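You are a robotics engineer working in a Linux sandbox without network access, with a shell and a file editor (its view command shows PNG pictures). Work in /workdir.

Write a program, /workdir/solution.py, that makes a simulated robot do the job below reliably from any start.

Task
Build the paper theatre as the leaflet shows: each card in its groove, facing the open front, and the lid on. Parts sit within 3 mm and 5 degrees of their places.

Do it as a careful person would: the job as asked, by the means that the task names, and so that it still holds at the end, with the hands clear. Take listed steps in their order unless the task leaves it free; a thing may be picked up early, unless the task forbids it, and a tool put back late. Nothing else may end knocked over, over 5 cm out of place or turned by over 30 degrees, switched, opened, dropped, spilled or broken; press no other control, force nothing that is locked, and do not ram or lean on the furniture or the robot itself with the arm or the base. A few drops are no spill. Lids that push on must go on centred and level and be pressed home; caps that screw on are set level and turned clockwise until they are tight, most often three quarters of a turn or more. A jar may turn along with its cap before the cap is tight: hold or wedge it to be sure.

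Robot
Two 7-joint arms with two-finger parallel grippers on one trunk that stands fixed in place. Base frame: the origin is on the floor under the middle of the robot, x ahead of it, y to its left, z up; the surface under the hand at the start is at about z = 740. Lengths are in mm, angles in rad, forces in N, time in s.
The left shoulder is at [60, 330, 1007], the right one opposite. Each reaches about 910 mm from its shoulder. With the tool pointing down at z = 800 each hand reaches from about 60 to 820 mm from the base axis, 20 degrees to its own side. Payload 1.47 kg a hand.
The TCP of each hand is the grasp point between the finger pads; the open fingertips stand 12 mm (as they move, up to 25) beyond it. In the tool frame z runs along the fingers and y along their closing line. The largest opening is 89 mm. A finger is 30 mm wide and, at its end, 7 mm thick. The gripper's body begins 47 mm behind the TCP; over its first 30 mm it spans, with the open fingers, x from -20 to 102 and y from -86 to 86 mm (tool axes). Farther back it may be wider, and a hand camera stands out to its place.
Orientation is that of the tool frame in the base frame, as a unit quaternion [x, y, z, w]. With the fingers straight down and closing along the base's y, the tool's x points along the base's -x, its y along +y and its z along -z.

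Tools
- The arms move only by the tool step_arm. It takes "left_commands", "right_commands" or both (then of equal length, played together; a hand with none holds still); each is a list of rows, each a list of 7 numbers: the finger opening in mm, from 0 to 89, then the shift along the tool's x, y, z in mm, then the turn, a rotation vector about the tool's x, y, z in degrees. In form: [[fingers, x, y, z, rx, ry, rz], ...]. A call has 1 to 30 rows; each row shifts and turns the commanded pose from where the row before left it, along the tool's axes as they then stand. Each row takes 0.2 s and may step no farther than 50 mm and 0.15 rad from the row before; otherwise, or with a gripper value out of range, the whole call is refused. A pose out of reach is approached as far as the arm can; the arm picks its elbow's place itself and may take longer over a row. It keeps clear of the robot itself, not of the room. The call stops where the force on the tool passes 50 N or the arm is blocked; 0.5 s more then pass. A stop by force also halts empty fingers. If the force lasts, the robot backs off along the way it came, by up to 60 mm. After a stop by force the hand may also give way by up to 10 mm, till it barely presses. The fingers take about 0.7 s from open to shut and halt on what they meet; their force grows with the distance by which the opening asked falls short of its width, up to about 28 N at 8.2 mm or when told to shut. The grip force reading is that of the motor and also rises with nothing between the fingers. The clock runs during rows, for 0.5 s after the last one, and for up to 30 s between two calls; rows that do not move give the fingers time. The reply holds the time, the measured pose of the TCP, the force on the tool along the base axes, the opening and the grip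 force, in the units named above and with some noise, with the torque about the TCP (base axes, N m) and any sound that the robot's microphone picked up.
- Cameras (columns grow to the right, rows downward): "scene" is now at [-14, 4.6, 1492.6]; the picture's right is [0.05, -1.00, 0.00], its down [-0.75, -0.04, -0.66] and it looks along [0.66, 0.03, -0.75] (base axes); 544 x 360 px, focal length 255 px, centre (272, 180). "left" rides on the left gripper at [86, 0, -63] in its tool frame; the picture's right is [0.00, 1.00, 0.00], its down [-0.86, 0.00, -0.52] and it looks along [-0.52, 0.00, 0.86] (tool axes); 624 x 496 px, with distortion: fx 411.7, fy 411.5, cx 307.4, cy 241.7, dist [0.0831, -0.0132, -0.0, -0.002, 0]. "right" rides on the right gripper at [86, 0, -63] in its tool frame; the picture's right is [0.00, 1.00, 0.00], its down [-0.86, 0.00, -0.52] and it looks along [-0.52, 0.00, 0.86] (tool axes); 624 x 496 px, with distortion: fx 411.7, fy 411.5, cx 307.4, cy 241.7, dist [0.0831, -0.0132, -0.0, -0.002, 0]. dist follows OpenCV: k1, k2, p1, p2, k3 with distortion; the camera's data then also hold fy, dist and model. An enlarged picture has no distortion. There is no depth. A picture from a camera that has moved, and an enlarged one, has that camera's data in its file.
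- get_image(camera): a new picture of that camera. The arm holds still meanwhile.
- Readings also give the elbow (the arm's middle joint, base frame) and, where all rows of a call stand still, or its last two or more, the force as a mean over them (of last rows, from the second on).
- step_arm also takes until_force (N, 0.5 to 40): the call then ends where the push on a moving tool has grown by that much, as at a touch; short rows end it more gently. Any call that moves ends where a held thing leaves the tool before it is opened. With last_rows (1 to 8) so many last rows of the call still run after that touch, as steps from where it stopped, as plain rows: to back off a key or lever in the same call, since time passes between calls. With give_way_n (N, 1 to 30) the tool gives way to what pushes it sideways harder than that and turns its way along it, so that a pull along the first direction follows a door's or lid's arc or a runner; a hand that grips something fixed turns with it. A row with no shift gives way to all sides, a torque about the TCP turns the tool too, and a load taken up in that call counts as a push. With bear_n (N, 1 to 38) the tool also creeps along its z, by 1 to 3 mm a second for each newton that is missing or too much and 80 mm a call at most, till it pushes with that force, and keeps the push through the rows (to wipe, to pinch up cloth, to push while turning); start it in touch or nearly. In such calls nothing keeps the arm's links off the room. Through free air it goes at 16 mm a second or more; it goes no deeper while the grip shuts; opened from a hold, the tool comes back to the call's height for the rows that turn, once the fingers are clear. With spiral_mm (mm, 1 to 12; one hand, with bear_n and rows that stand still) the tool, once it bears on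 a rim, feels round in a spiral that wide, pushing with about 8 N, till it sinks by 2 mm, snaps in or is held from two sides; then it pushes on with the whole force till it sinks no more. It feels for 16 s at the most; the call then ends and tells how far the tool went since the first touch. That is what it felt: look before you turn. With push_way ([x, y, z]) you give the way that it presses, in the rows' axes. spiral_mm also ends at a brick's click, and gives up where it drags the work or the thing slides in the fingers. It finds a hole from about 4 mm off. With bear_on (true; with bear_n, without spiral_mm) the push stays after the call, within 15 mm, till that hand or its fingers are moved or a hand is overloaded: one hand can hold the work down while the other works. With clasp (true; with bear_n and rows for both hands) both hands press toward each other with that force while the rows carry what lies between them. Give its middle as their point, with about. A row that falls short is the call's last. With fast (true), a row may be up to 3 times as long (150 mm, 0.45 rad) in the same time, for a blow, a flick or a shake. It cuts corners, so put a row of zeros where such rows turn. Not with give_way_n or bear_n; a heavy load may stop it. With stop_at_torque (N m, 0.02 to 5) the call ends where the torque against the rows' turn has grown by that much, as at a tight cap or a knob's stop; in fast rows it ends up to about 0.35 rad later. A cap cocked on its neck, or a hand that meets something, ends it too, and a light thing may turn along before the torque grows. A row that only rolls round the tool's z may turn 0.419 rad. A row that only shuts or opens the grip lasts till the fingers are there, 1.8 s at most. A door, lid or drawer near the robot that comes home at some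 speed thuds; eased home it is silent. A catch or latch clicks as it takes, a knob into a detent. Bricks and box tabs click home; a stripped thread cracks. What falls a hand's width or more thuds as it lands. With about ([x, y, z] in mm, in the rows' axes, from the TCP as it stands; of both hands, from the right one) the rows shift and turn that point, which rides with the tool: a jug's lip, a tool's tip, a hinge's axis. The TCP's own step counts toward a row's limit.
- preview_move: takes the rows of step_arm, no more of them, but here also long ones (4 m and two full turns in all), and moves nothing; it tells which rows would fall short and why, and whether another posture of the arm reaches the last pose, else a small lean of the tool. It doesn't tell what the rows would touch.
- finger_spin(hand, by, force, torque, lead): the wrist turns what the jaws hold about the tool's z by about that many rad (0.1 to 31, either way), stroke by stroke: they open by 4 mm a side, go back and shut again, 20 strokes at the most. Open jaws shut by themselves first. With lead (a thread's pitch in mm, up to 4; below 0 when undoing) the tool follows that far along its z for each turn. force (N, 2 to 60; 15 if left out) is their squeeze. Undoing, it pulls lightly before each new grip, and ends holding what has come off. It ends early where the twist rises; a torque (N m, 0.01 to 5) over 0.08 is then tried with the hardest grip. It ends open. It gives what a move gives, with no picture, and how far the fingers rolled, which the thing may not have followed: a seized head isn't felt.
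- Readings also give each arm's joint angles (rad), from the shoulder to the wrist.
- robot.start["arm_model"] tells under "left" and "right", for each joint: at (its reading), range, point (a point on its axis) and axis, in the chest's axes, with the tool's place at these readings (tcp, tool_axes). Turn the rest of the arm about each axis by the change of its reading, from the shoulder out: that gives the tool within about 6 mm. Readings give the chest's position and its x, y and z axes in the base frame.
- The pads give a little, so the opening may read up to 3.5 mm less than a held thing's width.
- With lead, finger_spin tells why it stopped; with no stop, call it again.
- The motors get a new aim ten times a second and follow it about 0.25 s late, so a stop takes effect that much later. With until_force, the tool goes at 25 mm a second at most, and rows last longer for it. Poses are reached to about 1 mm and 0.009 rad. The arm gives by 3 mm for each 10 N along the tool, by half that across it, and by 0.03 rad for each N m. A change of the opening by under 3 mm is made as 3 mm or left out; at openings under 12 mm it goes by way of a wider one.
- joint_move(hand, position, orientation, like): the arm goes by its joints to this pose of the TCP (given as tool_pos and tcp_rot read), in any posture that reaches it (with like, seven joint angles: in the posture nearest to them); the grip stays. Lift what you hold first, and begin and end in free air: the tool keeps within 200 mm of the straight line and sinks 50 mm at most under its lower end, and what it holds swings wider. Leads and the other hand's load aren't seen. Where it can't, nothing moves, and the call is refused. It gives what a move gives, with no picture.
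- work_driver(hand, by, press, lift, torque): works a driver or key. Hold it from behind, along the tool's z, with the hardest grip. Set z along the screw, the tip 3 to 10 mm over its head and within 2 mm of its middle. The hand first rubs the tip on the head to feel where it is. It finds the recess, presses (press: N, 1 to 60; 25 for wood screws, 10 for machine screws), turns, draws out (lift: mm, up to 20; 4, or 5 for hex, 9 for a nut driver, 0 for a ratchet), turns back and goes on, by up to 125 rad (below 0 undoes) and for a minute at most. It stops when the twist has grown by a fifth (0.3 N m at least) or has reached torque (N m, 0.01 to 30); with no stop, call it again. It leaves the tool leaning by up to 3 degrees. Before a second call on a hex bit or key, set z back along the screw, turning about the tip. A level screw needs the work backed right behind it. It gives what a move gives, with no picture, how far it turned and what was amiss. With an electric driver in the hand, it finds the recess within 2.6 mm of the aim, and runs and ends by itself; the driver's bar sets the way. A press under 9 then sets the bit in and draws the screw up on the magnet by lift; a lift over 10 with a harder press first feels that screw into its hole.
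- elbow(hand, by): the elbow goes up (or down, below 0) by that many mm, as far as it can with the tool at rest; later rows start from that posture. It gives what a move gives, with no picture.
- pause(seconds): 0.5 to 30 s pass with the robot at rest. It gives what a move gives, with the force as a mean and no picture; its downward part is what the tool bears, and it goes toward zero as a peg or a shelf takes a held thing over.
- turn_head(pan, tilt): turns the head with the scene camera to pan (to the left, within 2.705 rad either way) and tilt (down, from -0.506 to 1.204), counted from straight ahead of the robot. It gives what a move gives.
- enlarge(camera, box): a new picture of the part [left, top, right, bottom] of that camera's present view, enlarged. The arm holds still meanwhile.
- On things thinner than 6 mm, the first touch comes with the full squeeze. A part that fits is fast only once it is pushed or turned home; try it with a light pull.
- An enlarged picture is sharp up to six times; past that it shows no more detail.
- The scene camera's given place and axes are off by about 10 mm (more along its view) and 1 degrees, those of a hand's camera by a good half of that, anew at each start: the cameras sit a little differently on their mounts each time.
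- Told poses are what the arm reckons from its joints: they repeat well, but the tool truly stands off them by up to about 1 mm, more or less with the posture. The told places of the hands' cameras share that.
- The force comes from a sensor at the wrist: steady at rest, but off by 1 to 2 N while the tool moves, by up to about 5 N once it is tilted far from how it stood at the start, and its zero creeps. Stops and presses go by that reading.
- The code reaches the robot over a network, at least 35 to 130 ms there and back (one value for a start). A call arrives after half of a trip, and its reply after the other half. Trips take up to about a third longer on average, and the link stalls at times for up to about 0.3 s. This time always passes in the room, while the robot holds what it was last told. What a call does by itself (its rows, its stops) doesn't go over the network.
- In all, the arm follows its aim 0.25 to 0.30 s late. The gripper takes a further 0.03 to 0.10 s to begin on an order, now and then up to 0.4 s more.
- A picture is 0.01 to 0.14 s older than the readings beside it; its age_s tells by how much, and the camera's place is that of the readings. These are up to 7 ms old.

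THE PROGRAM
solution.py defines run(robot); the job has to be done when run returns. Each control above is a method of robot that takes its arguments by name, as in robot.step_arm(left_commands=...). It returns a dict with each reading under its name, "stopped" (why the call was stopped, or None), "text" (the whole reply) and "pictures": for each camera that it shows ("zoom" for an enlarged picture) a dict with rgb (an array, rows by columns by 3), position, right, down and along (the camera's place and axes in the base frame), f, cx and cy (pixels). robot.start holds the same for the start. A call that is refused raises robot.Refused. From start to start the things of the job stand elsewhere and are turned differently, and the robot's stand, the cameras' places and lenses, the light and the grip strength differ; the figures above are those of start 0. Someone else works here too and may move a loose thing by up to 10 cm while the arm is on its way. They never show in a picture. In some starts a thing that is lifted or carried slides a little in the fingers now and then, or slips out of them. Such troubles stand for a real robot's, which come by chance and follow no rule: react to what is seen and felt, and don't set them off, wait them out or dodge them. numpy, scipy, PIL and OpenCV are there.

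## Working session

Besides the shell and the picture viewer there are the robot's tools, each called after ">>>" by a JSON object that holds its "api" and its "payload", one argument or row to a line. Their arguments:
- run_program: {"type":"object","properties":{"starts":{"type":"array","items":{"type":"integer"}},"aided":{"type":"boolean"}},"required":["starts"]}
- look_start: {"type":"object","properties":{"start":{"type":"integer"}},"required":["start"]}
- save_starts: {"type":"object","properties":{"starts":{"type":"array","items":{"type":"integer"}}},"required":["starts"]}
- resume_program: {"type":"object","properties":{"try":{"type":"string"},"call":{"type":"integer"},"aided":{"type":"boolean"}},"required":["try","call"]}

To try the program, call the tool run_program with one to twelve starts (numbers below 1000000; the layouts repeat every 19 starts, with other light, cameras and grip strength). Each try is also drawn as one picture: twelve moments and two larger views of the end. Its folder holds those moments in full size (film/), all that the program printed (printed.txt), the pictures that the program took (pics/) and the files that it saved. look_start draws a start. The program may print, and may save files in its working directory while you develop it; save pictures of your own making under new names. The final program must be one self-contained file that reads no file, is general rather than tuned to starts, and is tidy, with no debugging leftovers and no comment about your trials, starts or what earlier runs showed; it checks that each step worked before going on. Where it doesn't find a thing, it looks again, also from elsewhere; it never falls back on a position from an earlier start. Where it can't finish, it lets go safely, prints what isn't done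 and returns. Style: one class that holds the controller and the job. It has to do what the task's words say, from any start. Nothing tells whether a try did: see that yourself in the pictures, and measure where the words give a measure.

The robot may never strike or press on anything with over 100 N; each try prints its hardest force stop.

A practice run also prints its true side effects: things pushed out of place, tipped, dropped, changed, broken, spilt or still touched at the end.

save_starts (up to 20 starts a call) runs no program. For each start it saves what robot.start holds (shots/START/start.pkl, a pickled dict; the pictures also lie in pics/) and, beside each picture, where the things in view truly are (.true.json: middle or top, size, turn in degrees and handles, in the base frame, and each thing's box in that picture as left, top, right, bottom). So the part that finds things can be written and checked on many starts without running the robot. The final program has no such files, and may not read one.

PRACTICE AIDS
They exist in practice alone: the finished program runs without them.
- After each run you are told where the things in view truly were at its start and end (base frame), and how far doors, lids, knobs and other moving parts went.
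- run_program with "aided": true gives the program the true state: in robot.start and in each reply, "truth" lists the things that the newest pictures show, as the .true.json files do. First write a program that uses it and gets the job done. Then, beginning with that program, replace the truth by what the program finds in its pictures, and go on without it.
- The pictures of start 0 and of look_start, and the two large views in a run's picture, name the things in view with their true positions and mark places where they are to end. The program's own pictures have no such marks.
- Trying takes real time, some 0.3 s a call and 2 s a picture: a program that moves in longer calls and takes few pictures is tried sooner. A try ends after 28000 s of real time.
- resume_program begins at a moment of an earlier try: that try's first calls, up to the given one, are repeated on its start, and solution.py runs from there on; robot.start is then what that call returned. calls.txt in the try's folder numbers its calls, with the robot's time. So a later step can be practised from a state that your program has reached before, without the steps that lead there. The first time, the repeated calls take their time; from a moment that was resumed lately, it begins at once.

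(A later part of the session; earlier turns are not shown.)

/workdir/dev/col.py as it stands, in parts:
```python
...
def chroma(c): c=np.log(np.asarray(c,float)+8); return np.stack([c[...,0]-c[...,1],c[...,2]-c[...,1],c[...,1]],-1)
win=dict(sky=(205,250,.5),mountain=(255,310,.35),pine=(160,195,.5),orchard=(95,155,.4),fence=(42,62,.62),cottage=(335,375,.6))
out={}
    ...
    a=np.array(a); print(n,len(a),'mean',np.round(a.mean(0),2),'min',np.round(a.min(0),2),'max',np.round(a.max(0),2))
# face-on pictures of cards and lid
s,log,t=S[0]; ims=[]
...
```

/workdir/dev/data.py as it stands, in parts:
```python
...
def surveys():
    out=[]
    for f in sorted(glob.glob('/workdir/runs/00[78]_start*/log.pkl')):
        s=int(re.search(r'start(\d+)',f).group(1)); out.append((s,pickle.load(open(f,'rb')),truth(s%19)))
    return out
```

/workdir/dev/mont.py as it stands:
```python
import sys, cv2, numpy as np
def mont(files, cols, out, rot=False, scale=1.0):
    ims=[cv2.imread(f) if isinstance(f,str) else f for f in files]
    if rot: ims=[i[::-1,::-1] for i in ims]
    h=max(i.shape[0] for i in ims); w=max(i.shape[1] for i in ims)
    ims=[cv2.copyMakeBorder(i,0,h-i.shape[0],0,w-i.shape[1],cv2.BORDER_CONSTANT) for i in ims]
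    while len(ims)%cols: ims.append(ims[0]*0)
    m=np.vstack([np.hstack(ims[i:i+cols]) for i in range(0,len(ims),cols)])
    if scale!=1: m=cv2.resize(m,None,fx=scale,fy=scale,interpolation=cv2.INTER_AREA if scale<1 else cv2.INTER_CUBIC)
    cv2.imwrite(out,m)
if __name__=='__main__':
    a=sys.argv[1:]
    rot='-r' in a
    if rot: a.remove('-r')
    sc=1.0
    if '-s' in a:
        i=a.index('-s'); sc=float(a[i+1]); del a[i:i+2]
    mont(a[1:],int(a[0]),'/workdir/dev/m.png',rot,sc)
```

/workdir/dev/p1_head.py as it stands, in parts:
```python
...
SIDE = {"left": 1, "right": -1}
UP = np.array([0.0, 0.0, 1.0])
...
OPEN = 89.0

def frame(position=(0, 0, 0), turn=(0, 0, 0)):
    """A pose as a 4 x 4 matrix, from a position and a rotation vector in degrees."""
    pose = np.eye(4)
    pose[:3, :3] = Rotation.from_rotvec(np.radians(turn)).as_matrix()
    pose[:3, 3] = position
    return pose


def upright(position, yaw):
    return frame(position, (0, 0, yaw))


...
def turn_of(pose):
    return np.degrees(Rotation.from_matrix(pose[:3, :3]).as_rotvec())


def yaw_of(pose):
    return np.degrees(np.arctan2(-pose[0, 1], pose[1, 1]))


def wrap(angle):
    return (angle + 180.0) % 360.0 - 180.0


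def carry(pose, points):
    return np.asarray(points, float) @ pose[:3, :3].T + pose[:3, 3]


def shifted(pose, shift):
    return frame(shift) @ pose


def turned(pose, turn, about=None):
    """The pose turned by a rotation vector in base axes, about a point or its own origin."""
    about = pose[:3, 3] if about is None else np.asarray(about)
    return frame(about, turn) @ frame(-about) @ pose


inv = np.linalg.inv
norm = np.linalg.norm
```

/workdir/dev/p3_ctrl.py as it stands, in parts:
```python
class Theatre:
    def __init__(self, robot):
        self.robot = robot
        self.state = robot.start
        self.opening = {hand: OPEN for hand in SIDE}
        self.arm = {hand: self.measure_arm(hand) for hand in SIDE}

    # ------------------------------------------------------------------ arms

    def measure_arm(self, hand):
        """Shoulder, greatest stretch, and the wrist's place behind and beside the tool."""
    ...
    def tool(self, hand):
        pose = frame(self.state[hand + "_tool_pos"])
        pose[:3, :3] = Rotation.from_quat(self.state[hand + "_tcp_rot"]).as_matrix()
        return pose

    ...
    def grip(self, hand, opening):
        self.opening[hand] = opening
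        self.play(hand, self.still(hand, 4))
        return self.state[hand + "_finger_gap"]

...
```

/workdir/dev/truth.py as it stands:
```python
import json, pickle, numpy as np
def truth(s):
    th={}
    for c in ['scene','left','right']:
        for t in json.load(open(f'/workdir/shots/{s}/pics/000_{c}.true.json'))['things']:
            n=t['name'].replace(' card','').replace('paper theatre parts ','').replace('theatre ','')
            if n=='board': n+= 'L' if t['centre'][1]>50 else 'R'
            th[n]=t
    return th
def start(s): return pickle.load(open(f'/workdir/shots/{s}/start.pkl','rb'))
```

View /workdir/dev/m.png

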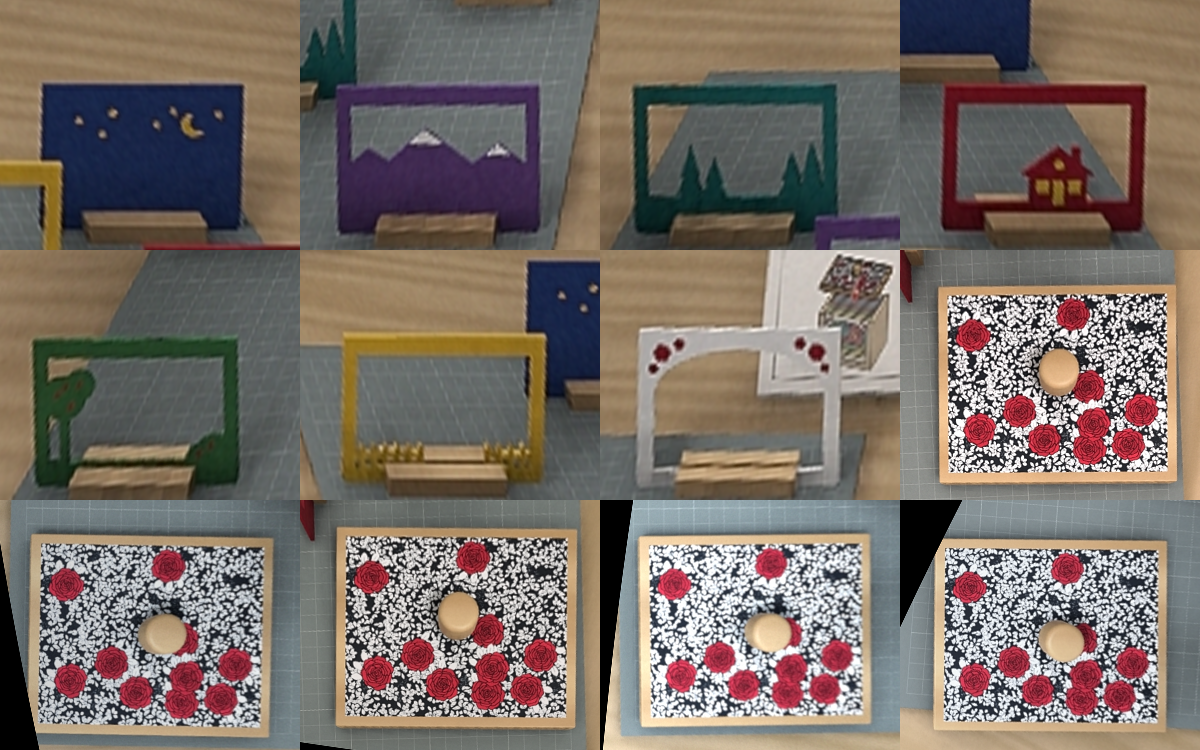

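```bash
cd /workdir/dev; cat > p2_models.py <<'EOF'
# The kit, in mm. Every part's x runs along its width, y to its back and z up.
# The case's origin is under its middle, a card's in its middle, the lid's on its top face.
ORDER = ["sky", "mountain", "pine", "cottage", "orchard", "fence", "arch"]
CASE_X, CASE_Y, CASE_Z = 68.6, 55.95, 102.7
WALL_X, WALL_Y, RIB_X, FLOOR = 60.85, 50.1, 56.15, 12.0
GROOVES = [42.0 - 15.0 * i for i in range(7)]
CARD = np.array([60.0, 0.75, 45.0])
LID_X, LID_Y, LID_PLATE, LID_HEIGHT, KNOB = 72.5, 59.7, 4.0, 12.0, 22.0
PAPER_X, PAPER_Y = 66.5, 53.7
ROSES = [(-50, 31), (10, 42), (-21, -15), (-46, -27), (-6, -33), (23, -23), (22, -38),
         (44, -34), (51, -15)]
BOARD, STAND = 6.0, 12.0
FINGERTIP = 25.0

# Colours as (log red/green, log blue/green).
COLOURS = {"sky": (-0.31, 0.55), "mountain": (0.32, 0.55), "pine": (-0.85, -0.01),
           "cottage": (1.2, 0.23), "orchard": (-0.51, -0.45), "fence": (0.2, -1.07),
           "rose": (1.05, 0.2), "wood": (0.15, -0.27)}


def line(start, end, count):
    return np.linspace(start, end, 2 * count + 1)[1::2]


def edge_model(edges, **rest):
    """Samples edges given as (start, end, samples, way to the side with more of the tone)."""
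    points = np.vstack([line(a, b, count) for a, b, count, _ in edges])
    counts = [edge[2] for edge in edges]
    along = np.repeat([np.subtract(b, a) / norm(np.subtract(b, a)) for a, b, _, _ in edges], counts, 0)
    toward = np.repeat([np.zeros(3) if edge[3] is None else edge[3] for edge in edges], counts, 0)
    return {"points": points, "along": along, "toward": toward, "channels": np.eye(3), **rest}


def case_model():
    x, y, z = CASE_X, CASE_Y, CASE_Z
    edges = [((-x, y, z), (x, y, z), 14, None), ((-WALL_X, WALL_Y, z), (WALL_X, WALL_Y, z), 14, None),
             ((-x, y, 0), (x, y, 0), 10, None), ((-x, -y, 0), (x, -y, 0), 10, None),
             ((-RIB_X, -y, FLOOR), (RIB_X, -y, FLOOR), 8, None),
             ((-RIB_X, WALL_Y, FLOOR), (RIB_X, WALL_Y, FLOOR), 6, None)]
    boxes = [((-x, WALL_Y, 0), (x, y, z)), ((-x, -y, 0), (x, y, FLOOR))]
    fine, rib_top, taper = [], z - 0.8, z - 6.0
    for s in (-1, 1):
        edges += [((s * x, -y, z), (s * x, y, z), 14, None), ((s * x, -y, 0), (s * x, y, 0), 10, None),
                  ((s * WALL_X, -y, z), (s * WALL_X, WALL_Y, z), 14, None),
                  ((s * x, -y, 0), (s * x, -y, z), 10, None), ((s * x, y, 0), (s * x, y, z), 10, None),
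                  ((s * RIB_X, -y, FLOOR), (s * RIB_X, -y, taper), 8, None),
                  ((s * x, -y, z), (s * WALL_X, -y, z), 2, None)]
        boxes += [np.sort([(s * WALL_X, -y, 0), (s * x, y, z)], 0),
                  np.sort([(s * RIB_X, -y, 0), (s * x, y, taper)], 0)]
        for groove in GROOVES:
            for e in (-1, 1):
                slot, mouth = groove + 1.23 * e, groove + 3.26 * e
                edges.append(((s * RIB_X, slot, FLOOR), (s * RIB_X, slot, taper), 3, (0, e, 0)))
                fine.append(((s * RIB_X, mouth, rib_top), (s * WALL_X, mouth, rib_top), 1, (0, e, 0)))
            if groove != GROOVES[-1]:
                fine.append(((s * RIB_X, groove - 4, rib_top), (s * RIB_X, groove - 11, rib_top), 1, None))
    model = edge_model(edges + fine, boxes=boxes, tone="light")
    model["bold"] = np.abs(model["toward"]).sum(1) == 0
    return model


def card_model(name):
    edges, faces = [], []
    for axis, count in ((0, 14), (1, 1), (2, 12)):
        along, first, second = np.roll(np.eye(3), -axis, 0)
        for a, b in ((-1, -1), (-1, 1), (1, -1), (1, 1)):
            out = a * first + b * second
            edges.append(((out - along) * CARD, (out + along) * CARD, count, -out))
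            faces += [(a * first, b * second)] * count
    bars = [line((-58, 0, 39), (58, 0, 39), 10)]
    around = [line((-58, 0, 53), (58, 0, 53), 10)]
    for s in (-1, 1):
        bars += [line((s * 56, 0, -44), (s * 56, 0, 36), 8), line((s * 36, 0, -41), (s * 58, 0, -41), 2)]
        around += [line((s * 67, 0, -40), (s * 67, 0, 45), 8), line((s * 36, 0, -53), (s * 58, 0, -53), 2)]
    probes = [(name, np.vstack(bars), 1.0), (name, np.vstack(around), -0.7)]
    if name == "arch":
        window = np.vstack([line((-42, 0, z), (42, 0, z), 6) for z in (-15, 0, 15)])
        probes = [(name, np.vstack(bars), 1.3), (name, np.vstack(around), -0.65), (name, window, -0.65),
                  ("rose", np.array([(-46, 0, 32), (46, 0, 32)]), 0.4)]
    return edge_model(edges, boxes=[(-CARD, CARD)], tone=name, faces=np.array(faces), probes=probes)


def lid_model():
    edges = []
    for s in (-1, 1):
        edges += [((s * PAPER_X, -PAPER_Y, 0), (s * PAPER_X, PAPER_Y, 0), 24, (s, 0, 0)),
                  ((-PAPER_X, s * PAPER_Y, 0), (PAPER_X, s * PAPER_Y, 0), 28, (0, s, 0))]
    roses = np.c_[ROSES, np.zeros(len(ROSES))]
    bare = np.array([(-25, 35, 0), (-25, 15, 0), (30, 20, 0), (50, 35, 0), (50, 12, 0), (-52, 2, 0)])
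    rim = np.vstack([line(a, b, 5) for a, b, _, _ in edges])
    probes = [("rose", roses, 1.0), ("rose", bare, -1.0),
              ("wood", rim * 1.05, 0.3), ("wood", rim * 0.93, -0.3)]
    boxes = [((-LID_X, -LID_Y, -LID_HEIGHT), (LID_X, LID_Y, 0)), ((-12, -12, 0), (12, 12, KNOB + 1))]
    return edge_model(edges, boxes=boxes, tone="warm", probes=probes,
                      channels=np.array([[1.0], [0.0], [-1.0]]))


def gripper_boxes(opening):
    half, tip = opening / 2, FINGERTIP - 12.0 * (opening / OPEN) ** 2
    boxes = [((-40, -45, -200), (40, 45, -47))]
    for s in (-1, 1):
        boxes += [np.sort([(-17, s * half, -50), (17, s * (half + 9), tip + 1)], 0),
                  np.sort([(-17, s * half, -50), (17, s * (half + 18), tip - 14)], 0),
                  np.sort([(-19, s * half, -60), (19, s * (half + 30), tip - 40)], 0)]
    return boxes


def project(view, points):
    """Pixels of points given in the camera's frame."""
    depth = np.maximum(points[..., 2], 1.0)
    x, y = points[..., 0] / depth, points[..., 1] / depth
    k1, k2, p1, p2, k3 = view["dist"]
    r = np.minimum(x * x + y * y, 2.0)
    gain = 1 + r * (k1 + r * (k2 + r * k3))
    bent = [x * gain + 2 * p1 * x * y + p2 * (r + 2 * x * x), y * gain + p1 * (r + 2 * y * y) + 2 * p2 * x * y]
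    return np.stack(bent, -1) * view["focal"] + view["centre"]


def sample(image, pixels):
    grid = pixels.reshape(len(pixels), -1, 2).astype(np.float32)
    values = cv2.remap(image, grid, None, cv2.INTER_LINEAR)
    return values.reshape(pixels.shape[:-1] + image.shape[2:])


def hidden(points, eye, boxes):
    """Which points the boxes hide from the eye."""
    rays = (eye - points)[:, None] + 1e-9
    boxes = np.asarray(boxes, float)
    low = (boxes[:, 0] + 0.25 - points[:, None]) / rays
    high = (boxes[:, 1] - 0.25 - points[:, None]) / rays
    enter, leave = np.minimum(low, high).max(2), np.maximum(low, high).min(2)
    return ((enter < leave) & (leave > 0) & (enter < 1)).any(1)


def tone(view, name):
    """A picture of how much each pixel has of a colour or quality."""
    if name not in view["tones"]:
        image = view["image"]
        logs = np.log(image + 8)
        red, blue = logs[..., 0] - logs[..., 1], logs[..., 2] - logs[..., 1]
        if name == "light":
            result = logs[..., 1]
        elif name == "warm":
            result = (image[..., 0] - image[..., 2]) / 100
        elif name == "arch":
            bright = np.clip((logs[..., 1] - np.median(logs[..., 1]) + 0.6) / 0.9, 0, 1)
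            result = bright * np.clip(2.4 - np.hypot(red, blue) / 0.11, 0, 1)
        else:
            size = norm(COLOURS[name])
            a, b = np.array(COLOURS[name]) / size
            depth, off = (red * a + blue * b) / size, red * b - blue * a
            result = np.clip(depth / 0.3 - 1.2, 0, 1) * np.exp(-(off / 0.24) ** 4)
        view["tones"][name] = result.astype(np.float32)
    return view["tones"][name]


def edge_field(view, blur):
    """Strength and doubled direction of the edges between wooden surfaces and their ground."""
    light = tone(view, "light")
    dx, dy = (cv2.Sobel(light, cv2.CV_32F, *order) / 8 for order in ((1, 0), (0, 1)))
    power = cv2.GaussianBlur(dx * dx + dy * dy, (0, 0), 1.0) + 0.015 ** 2
    field = np.dstack([dx * dx - dy * dy, 2 * dx * dy]) / power[..., None]
    wooden = cv2.dilate(cv2.GaussianBlur(tone(view, "wood"), (0, 0), 1.5), np.ones((5, 5)))
    return cv2.GaussianBlur(field * wooden[..., None], (0, 0), blur) * blur ** 0.5


def find_edges(view, model, pixels, normals, polarity, reach):
    """Offset along each normal to the likeliest edge within reach, and that edge's weight."""
    steps = np.arange(-reach - 2, reach + 2.01, 0.5)
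    tangents = normals[:, ::-1] * (1, -1)
    grid = (pixels[:, None, None] + steps[:, None, None] * normals[:, None, None]
            + np.linspace(-2.5, 2.5, 5)[:, None] * tangents[:, None, None])
    profile = sample(view["image"], grid).mean(2) @ model["channels"]
    slope = norm(profile[:, 2:] - profile[:, :-2], axis=2)[:, 1:-1]
    shade = sample(tone(view, model["tone"]), grid).mean(2)
    agrees = ((shade[:, 4:] - shade[:, :-4]) * polarity[:, None] > 0.02) | (polarity == 0)[:, None]
    steps, middle = steps[3:-3], slope[:, 1:-1]
    peak = (middle >= slope[:, :-2]) & (middle > slope[:, 2:]) & agrees[:, 1:-1] & (middle > 2)
    score = peak * np.minimum(middle, 10 + 0.15 * middle) * np.exp(-1.5 * (steps / reach) ** 2)
    rows, best = np.arange(len(pixels)), score.argmax(1)
    before, top, after = (slope[rows, best + i] for i in range(3))
    offset = steps[best] + 0.25 * (before - after) / np.minimum(before - 2 * top + after, -1e-6)
    found = score.max(1) > 0
    return np.where(found, offset, 0.0), found * np.minimum(top / 8, 1)

EOF
cat > p4_vision.py <<'EOF'

    # --------------------------------------------------------------- cameras

    def view(self, camera, picture):
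        told = frame(picture["position"])
        axes = np.column_stack([picture[axis] for axis in ("right", "down", "along")])
        told[:3, :3] = Rotation.from_matrix(axes).as_matrix()
        return {"camera": camera, "told": told, "tones": {},
                "image": cv2.GaussianBlur(picture["rgb"].astype(np.float32), (0, 0), 0.7),
                "focal": np.array([picture["f"], picture.get("fy", picture["f"])]),
                "centre": np.array([picture["cx"], picture["cy"]]) - 0.5,
                "dist": picture.get("dist", np.zeros(5)),
                "grippers": [(self.tool(hand), gripper_boxes(self.state[hand + "_finger_gap"]))
                             for hand in SIDE]}

    def look(self, camera):
        return self.view(camera, self.robot.get_image(camera=camera)["pictures"][camera])

    def eye(self, view):
        return view["told"] @ self.mount[view["camera"]]

    def zoom(self, point, width):
        """The scene camera's enlarged view of a field that wide around a point."""
        local = carry(inv(self.eye(self.overview)), point)
        size = np.array(self.overview["image"].shape[1::-1])
        half = size / size[0] * min(width / 2 * self.overview["focal"][0] / local[2], size[0] / 2)
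        middle = np.clip(project(self.overview, local), half, size - half)
        box = [int(round(value)) for value in (*(middle - half), *(middle + half))]
        return self.view("scene", self.robot.enlarge(camera="scene", box=box)["pictures"]["zoom"])

    def scan_grid(self, view, model, guess, span, step, turns, lifts):
        """Scores a grid of level shifts and turns of a pose; the best place for each turn."""
        seen = inv(self.eye(view))
        blur = max(0.45 * step * view["focal"][0] / norm(carry(seen, guess[:3, 3])), 1.0)
        line_up = np.arange(-span, span + 0.01, step)
        shifts = np.stack(np.meshgrid(line_up, line_up, lifts), -1).reshape(-1, 3)
        moved = (shifts @ seen[:3, :3].T).astype(np.float32)[:, None]
        probes = model.get("probes")
        maps = ([cv2.GaussianBlur(tone(view, name), (0, 0), blur) for name, _, _ in probes]
                if probes else edge_field(view, blur))
        results = []
        for turn in turns:
            pose = turned(guess, UP * turn)
            local = seen @ pose
            if probes:
                score = sum(weight * sample(image, project(view, carry(local, points) + moved)).mean(1)
                            for image, (_, points, weight) in zip(maps, probes))
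            else:
                shown = ~hidden(model["points"], inv(local)[:3, 3], model["boxes"])
                chosen = np.flatnonzero(shown & (model["bold"] | (blur < 2.5)))[::2]
                points = carry(local, model["points"][chosen])
                way = project(view, points + model["along"][chosen] @ local[:3, :3].T) - project(view, points)
                angle = 2 * np.arctan2(way[:, 1], way[:, 0])
                wanted = -np.column_stack([np.cos(angle), np.sin(angle)])
                score = (sample(maps, project(view, points + moved)) * wanted).sum(2).mean(1)
            results.append((score.max(), shifted(pose, shifts[score.argmax()])))
        return results

    def scan(self, view, name, guess, span, swing, lifts=(0,)):
        """Likely poses of a part within span mm and swing degrees of a guess, the best first."""
        model = self.models[name]
        step = 8.0 if span > 60 else 4.0
        turns = np.arange(-swing, swing + 0.01, 7.5 if swing > 30 else 5.0)
        coarse = self.scan_grid(view, model, guess, span, step, turns, lifts)
        picked = []
        for _, pose in sorted(coarse, key=lambda result: -result[0]):
            if len(picked) < 4 and all(abs(wrap(yaw_of(pose) - yaw_of(other))) > 20
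                                       or norm(pose[:3, 3] - other[:3, 3]) > 20 for other in picked):
                picked.append(pose)
        fine = [max(self.scan_grid(view, model, pose, step + 2, 2.0, np.arange(-6, 6.1, 2), (0,)),
                    key=lambda result: result[0]) for pose in picked]
        return sorted(fine, key=lambda result: -result[0])

    def match(self, view, eye, name, pose, solids, reach):
        """Pairs the part's edge samples that should be in sight with edges in the picture."""
        model, local = self.models[name], inv(eye) @ pose
        points = model["points"]
        pixels = project(view, carry(local, points))
        shown = ((pixels > reach + 4) & (pixels < np.array(view["image"].shape[1::-1]) - reach - 5)).all(1)
        if "faces" in model:
            facing = np.einsum("nfk,nk->nf", model["faces"], inv(local)[:3, 3] - points) > 0
            shown &= facing[:, 0] != facing[:, 1]
        for solid, boxes in solids + view["grippers"]:
            shown &= ~hidden(carry(inv(solid) @ pose, points), carry(inv(solid), eye[:3, 3]), boxes)
        if not shown.any():
            return None
        points, pixels = points[shown], pixels[shown]
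        normals = (project(view, carry(local, points + model["along"][shown])) - pixels)[:, ::-1] * (-1, 1)
        normals /= norm(normals, axis=1, keepdims=True)
        toward = project(view, carry(local, points + model["toward"][shown])) - pixels
        offset, weight = find_edges(view, model, pixels, normals, np.sign((toward * normals).sum(1)), reach)
        return points, pixels + offset[:, None] * normals, normals, weight

    def fit(self, views, parts, loose=None, reaches=(8, 5, 3, 2), screens=()):
        """Fits parts, given as (name, pose, spread), and the cameras' mounts to the views' edges.

        Gives the poses, the share of each part's edges that were found, and the mounts.
        Screens are further (name, pose) that only hide things; loose is the mounts' spread.
        """
        cameras = sorted({view["camera"] for view in views})
        origins = [pose for _, pose, _ in parts] + [self.mount[camera] for camera in cameras]
        spread = np.concatenate([spread for _, _, spread in parts]
                                + [(loose or {}).get(camera, FIXED) for camera in cameras])
        change = np.zeros(len(spread))

        def placed(values):
            return [origin @ frame(v[:3], v[3:]) for origin, v in zip(origins, values.reshape(-1, 6))]

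        def eye_of(view, poses):
            return view["told"] @ poses[len(parts) + cameras.index(view["camera"])]

        def misses(values):
            poses = placed(values)
            return np.concatenate([
                ((project(view, carry(inv(eye_of(view, poses)) @ poses[i], points)) - pixels) * normals).sum(1)
                for view, i, (points, pixels, normals, _) in pairs])

        for reach in reaches:
            poses = placed(change)
            things = [(part[0], pose) for part, pose in zip(parts, poses)] + list(screens)
            solids = [(pose, self.models[name]["boxes"]) for name, pose in things]
            pairs = [(view, i, self.match(view, eye_of(view, poses), part[0], poses[i], solids, reach))
                     for view in views for i, part in enumerate(parts)]
            pairs = [pair for pair in pairs if pair[2] is not None]
            if not pairs:
                return origins[:len(parts)], [0.0] * len(parts), self.mount
            strength = np.concatenate([pair[2][3] for pair in pairs])
            miss = misses(change)
            slopes = np.column_stack([(misses(change + nudge) - miss) / 0.01
                                      for nudge in np.eye(len(change)) * 0.01])
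            step = np.zeros(len(change))
            for scale in (0.5 * reach, 0.35 * reach, 0.25 * reach, 0.25 * reach):
                weight = strength / (1 + ((miss + slopes @ step) / scale) ** 2) ** 2 / 0.5
                step = -np.linalg.solve(slopes.T @ (slopes * weight[:, None]) + np.diag(spread ** -2.0),
                                        slopes.T @ (miss * weight) + change / spread ** 2)
            change += step
        good = (np.abs(misses(change)) < 1.2) & (strength > 0)
        owner = np.concatenate([np.full(len(pair[2][3]), pair[1]) for pair in pairs])
        shares = [good[owner == i].sum() / max((owner == i).sum(), 20) for i in range(len(parts))]
        poses = placed(change)
        return poses[:len(parts)], shares, {**self.mount, **dict(zip(cameras, poses[len(parts):]))}
EOF
python3 - <<'EOF'
s=open('p3_ctrl.py').read()
s=s.replace("""for hand in SIDE}

    # ---""","""for hand in SIDE}
        self.mount = {camera: np.eye(4) for camera in ("scene", *SIDE)}
        self.models = {"case": case_model(), "lid": lid_model(), **{name: card_model(name) for name in ORDER}}
        self.overview = None

    # ---""",1)
open('p3_ctrl.py','w').write(s)
s=open('p2_models.py').read()
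s=s.replace('''

def line(''','''
# How far a pose may be off, in its own axes: three shifts in mm and three turns in degrees.
FIXED = np.full(6, 1e-3)
STANDING = np.array([15, 15, 0.3, 0.05, 0.05, 8])
ROUGH = np.array([15, 15, 8, 1.5, 1.5, 8])
UNKNOWN_MOUNT = np.array([6, 6, 8, 0.8, 0.8, 0.8])
KNOWN_MOUNT = np.array([0.3, 0.3, 0.3, 0.05, 0.05, 0.05])


def line(''',1)
open('p2_models.py','w').write(s)
EOF
cat > lib.py <<'EOF'
import pickle, types, time
exec(''.join(open('/workdir/dev/'+f).read() for f in ['p1_head.py','p2_models.py','p3_ctrl.py','p4_vision.py']))
from truth import start, truth
from mont import mont
def offline():
    return Theatre(types.SimpleNamespace(start=start(0)))
def mk(t,l):
    t.state=l['st']; v=t.view(l['hand'],l['pic']); v['rgb']=l['pic']['rgb']; return v
def tpose(tr,n):
    c=list(tr[n]['centre']); c[2]={'case':740,'lid':758}.get(n,791); return upright(c,tr[n]['yaw'])
def draw(t,v,things,mount=None,sc=1):
    eye=v['told']@(mount or t.mount)[v['camera']]
    im=cv2.resize(np.ascontiguousarray(v['image'][:,:,::-1]).astype(np.uint8),None,fx=sc,fy=sc,interpolation=cv2.INTER_CUBIC)
    solids=[(p,t.models[n]['boxes']) for n,p in things]
    for n,p in things:
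        m=t.match(v,eye,n,p,solids,2)
        if m is None: continue
        px=project(v,carry(inv(eye)@p,m[0])); good=(np.abs(((px-m[1])*m[2]).sum(1))<1.2)&(m[3]>0)
        for q,nn,g in zip((px+.5)*sc-.5,m[2],good):
            d=nn[::-1]*(1,-1)*2*sc
            cv2.line(im,tuple(np.round((q-d)*16).astype(int)),tuple(np.round((q+d)*16).astype(int)),(0,255,0) if g else (0,0,255),1,cv2.LINE_AA,4)
    return im
def diff(a,b):
    d=inv(b)@a; return np.round(np.r_[d[:3,3],turn_of(d)],2)
EOF
cat > t1.py <<'EOF'
from lib import *; from data import surveys
import sys
t=offline()
for s,log,tr in surveys():
    out=[]; t0=time.time()
    tiles=[mk(t,l) for l in log[1:4]]
    for n in ['case','lid']+ORDER:
        P=tpose(tr,n); res=[]
        for v,y in zip(tiles,(420,80,-260)):
            res+=[(sc,p,v) for sc,p in t.scan(v,n,upright((640,y,P[2,3]),-90),240,180 if n in('case','lid') else 45)]
        res.sort(key=lambda r:-r[0])
        sc,p,v=res[0]
        wrong=[r[0] for r in res if norm(r[1][:3,3]-p[:3,3])>40 or (n in('case','lid') and abs(wrap(yaw_of(r[1])-yaw_of(p)))>30)]
        (q,),(sh,),_=t.fit([v],[(n,p,ROUGH)],reaches=(4,3,2))
        out.append(f"{n[:3]} {sc:.2f}/{max(wrong,default=0):.2f} s{sh:.2f} {norm(p[:2,3]-P[:2,3]):.0f}mm {wrap(yaw_of(p)-yaw_of(P)):.0f}")
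    print(s,' | '.join(out),f'{time.time()-t0:.0f}s',flush=True)
EOF
python3 t1.py
```

```text
14 cas 0.48/0.35 s0.98 21mm 2 | lid 1.24/0.62 s1.00 21mm 0 | sky 0.69/0.02 s0.59 30mm 5 | mou 0.89/0.01 s0.85 19mm -1 | pin 0.75/0.24 s0.72 21mm -1 | cot 0.81/0.37 s0.74 24mm 2 | orc 0.87/0.25 s0.81 18mm -1 | fen 0.90/0.27 s0.78 22mm 2 | arc 1.10/0.58 s0.78 21mm -1 10s
7 cas 0.60/0.23 s0.99 19mm -0 | lid 1.19/0.59 s1.00 16mm -2 | sky 0.89/0.03 s0.83 15mm -0 | mou 0.88/0.00 s0.85 23mm -1 | pin 0.79/0.34 s0.70 26mm -1 | cot 0.85/0.38 s0.85 15mm 0 | orc 0.87/0.12 s0.83 25mm -1 | fen 0.91/0.39 s0.83 16mm -2 | arc 1.00/0.57 s0.91 25mm -1 9s
19 cas 0.55/0.35 s0.99 22mm -1 | lid 1.24/0.63 s1.00 25mm -0 | sky 0.99/0.03 s0.83 34mm 2 | mou 0.98/0.02 s0.81 20mm -0 | pin 0.88/0.39 s0.80 20mm -0 | cot 0.96/0.39 s0.85 29mm -0 | orc 0.92/0.33 s0.83 18mm -0 | fen 0.98/0.29 s0.78 28mm -0 | arc 1.06/0.67 s0.67 22mm 2 8s
20 cas 0.59/0.38 s1.00 33mm 2 | lid 1.26/0.59 s1.00 33mm 0 | sky 0.86/0.09 s0.74 39mm 6 | mou 0.94/0.01 s0.85 30mm 2 | pin 0.87/0.10 s0.80 32mm 2 | cot 0.89/0.34 s0.85 40mm 0 | orc 0.92/0.25 s0.85 24mm 2 | fen 0.93/0.39 s0.85 39mm 0 | arc 1.05/0.58 s0.81 37mm 2 8s
21 cas 0.52/0.24 s0.81 13mm -0 | lid 1.27/0.60 s1.00 11mm -1 | sky 0.85/0.02 s0.70 11mm 6 | mou 0.91/0.27 s0.81 16mm -2 | pin 0.79/0.33 s0.69 18mm -2 | cot 0.87/0.34 s0.83 12mm 0 | orc 0.91/0.01 s0.80 19mm -2 | fen 0.95/0.40 s0.81 12mm 0 | arc 0.63/0.59 s0.46 556mm -41 10s
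22 cas 0.57/0.36 s0.96 9mm -0 | lid 1.26/0.59 s1.00 9mm 0 | sky 0.95/0.20 s0.85 9mm 0 | mou 0.95/0.01 s0.87 9mm 0 | pin 0.86/0.37 s0.78 10mm 0 | cot 0.94/0.33 s0.85 9mm 0 | orc 0.92/0.26 s0.85 11mm 0 | fen 0.95/0.40 s0.85 9mm 0 | arc 0.94/0.58 s0.78 9mm 0 9s
23 cas 0.45/0.28 s0.93 8mm 0 | lid 1.19/0.58 s1.00 4mm -0 | sky 0.97/0.06 s0.85 9mm -0 | mou 0.93/0.00 s0.85 13mm 0 | pin 0.86/0.37 s0.83 14mm 0 | cot 0.93/0.30 s0.85 9mm -0 | orc 0.92/0.33 s0.85 13mm 0 | fen 0.93/0.39 s0.85 10mm -0 | arc 0.86/0.56 s0.72 16mm 0 8s
24 cas 0.41/0.29 s0.96 5mm 1 | lid 1.07/0.57 s1.00 15mm 0 | sky 0.80/0.31 s0.46 16mm 10 | mou 0.96/0.03 s0.73 3mm -0 | pin 0.83/0.34 s0.69 1mm -2 | cot 0.87/0.24 s0.76 16mm 2 | orc 0.92/0.02 s0.81 3mm -0 | fen 0.92/0.39 s0.76 11mm 2 | arc 0.94/0.55 s0.81 4mm -1 7s
25 cas 0.51/0.36 s0.94 33mm 0 | lid 1.25/0.58 s1.00 37mm 0 | sky 0.95/0.01 s0.81 49mm 2 | mou 0.89/0.00 s0.85 28mm 2 | pin 0.84/0.36 s0.87 27mm 2 | cot 0.90/0.29 s0.83 46mm 0 | orc 0.89/0.19 s0.83 25mm 0 | fen 0.95/0.41 s0.81 44mm 0 | arc 0.87/0.57 s0.69 31mm 2 9s
27 cas 0.61/0.42 s0.99 14mm 1 | lid 1.27/0.60 s1.00 12mm -0 | sky 0.94/0.06 s0.83 18mm 1 | mou 0.92/0.01 s0.87 14mm 0 | pin 0.83/0.11 s0.83 15mm 0 | cot 0.93/0.38 s0.85 16mm -0 | orc 0.89/0.26 s0.81 12mm 0 | fen 0.97/0.40 s0.85 16mm 2 | arc 1.03/0.70 s0.81 16mm 0 10s
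28 cas 0.52/0.43 s1.00 24mm -2 | lid 1.17/0.60 s1.00 24mm -2 | sky 0.86/0.36 s0.78 33mm 1 | mou 0.98/0.02 s0.85 24mm -0 | pin 0.91/0.37 s0.81 24mm 2 | cot 0.92/0.32 s0.81 30mm -1 | orc 0.96/0.30 s0.85 22mm -0 | fen 0.96/0.03 s0.83 26mm -1 | arc 0.94/0.79 s0.76 25mm 2 7s
```

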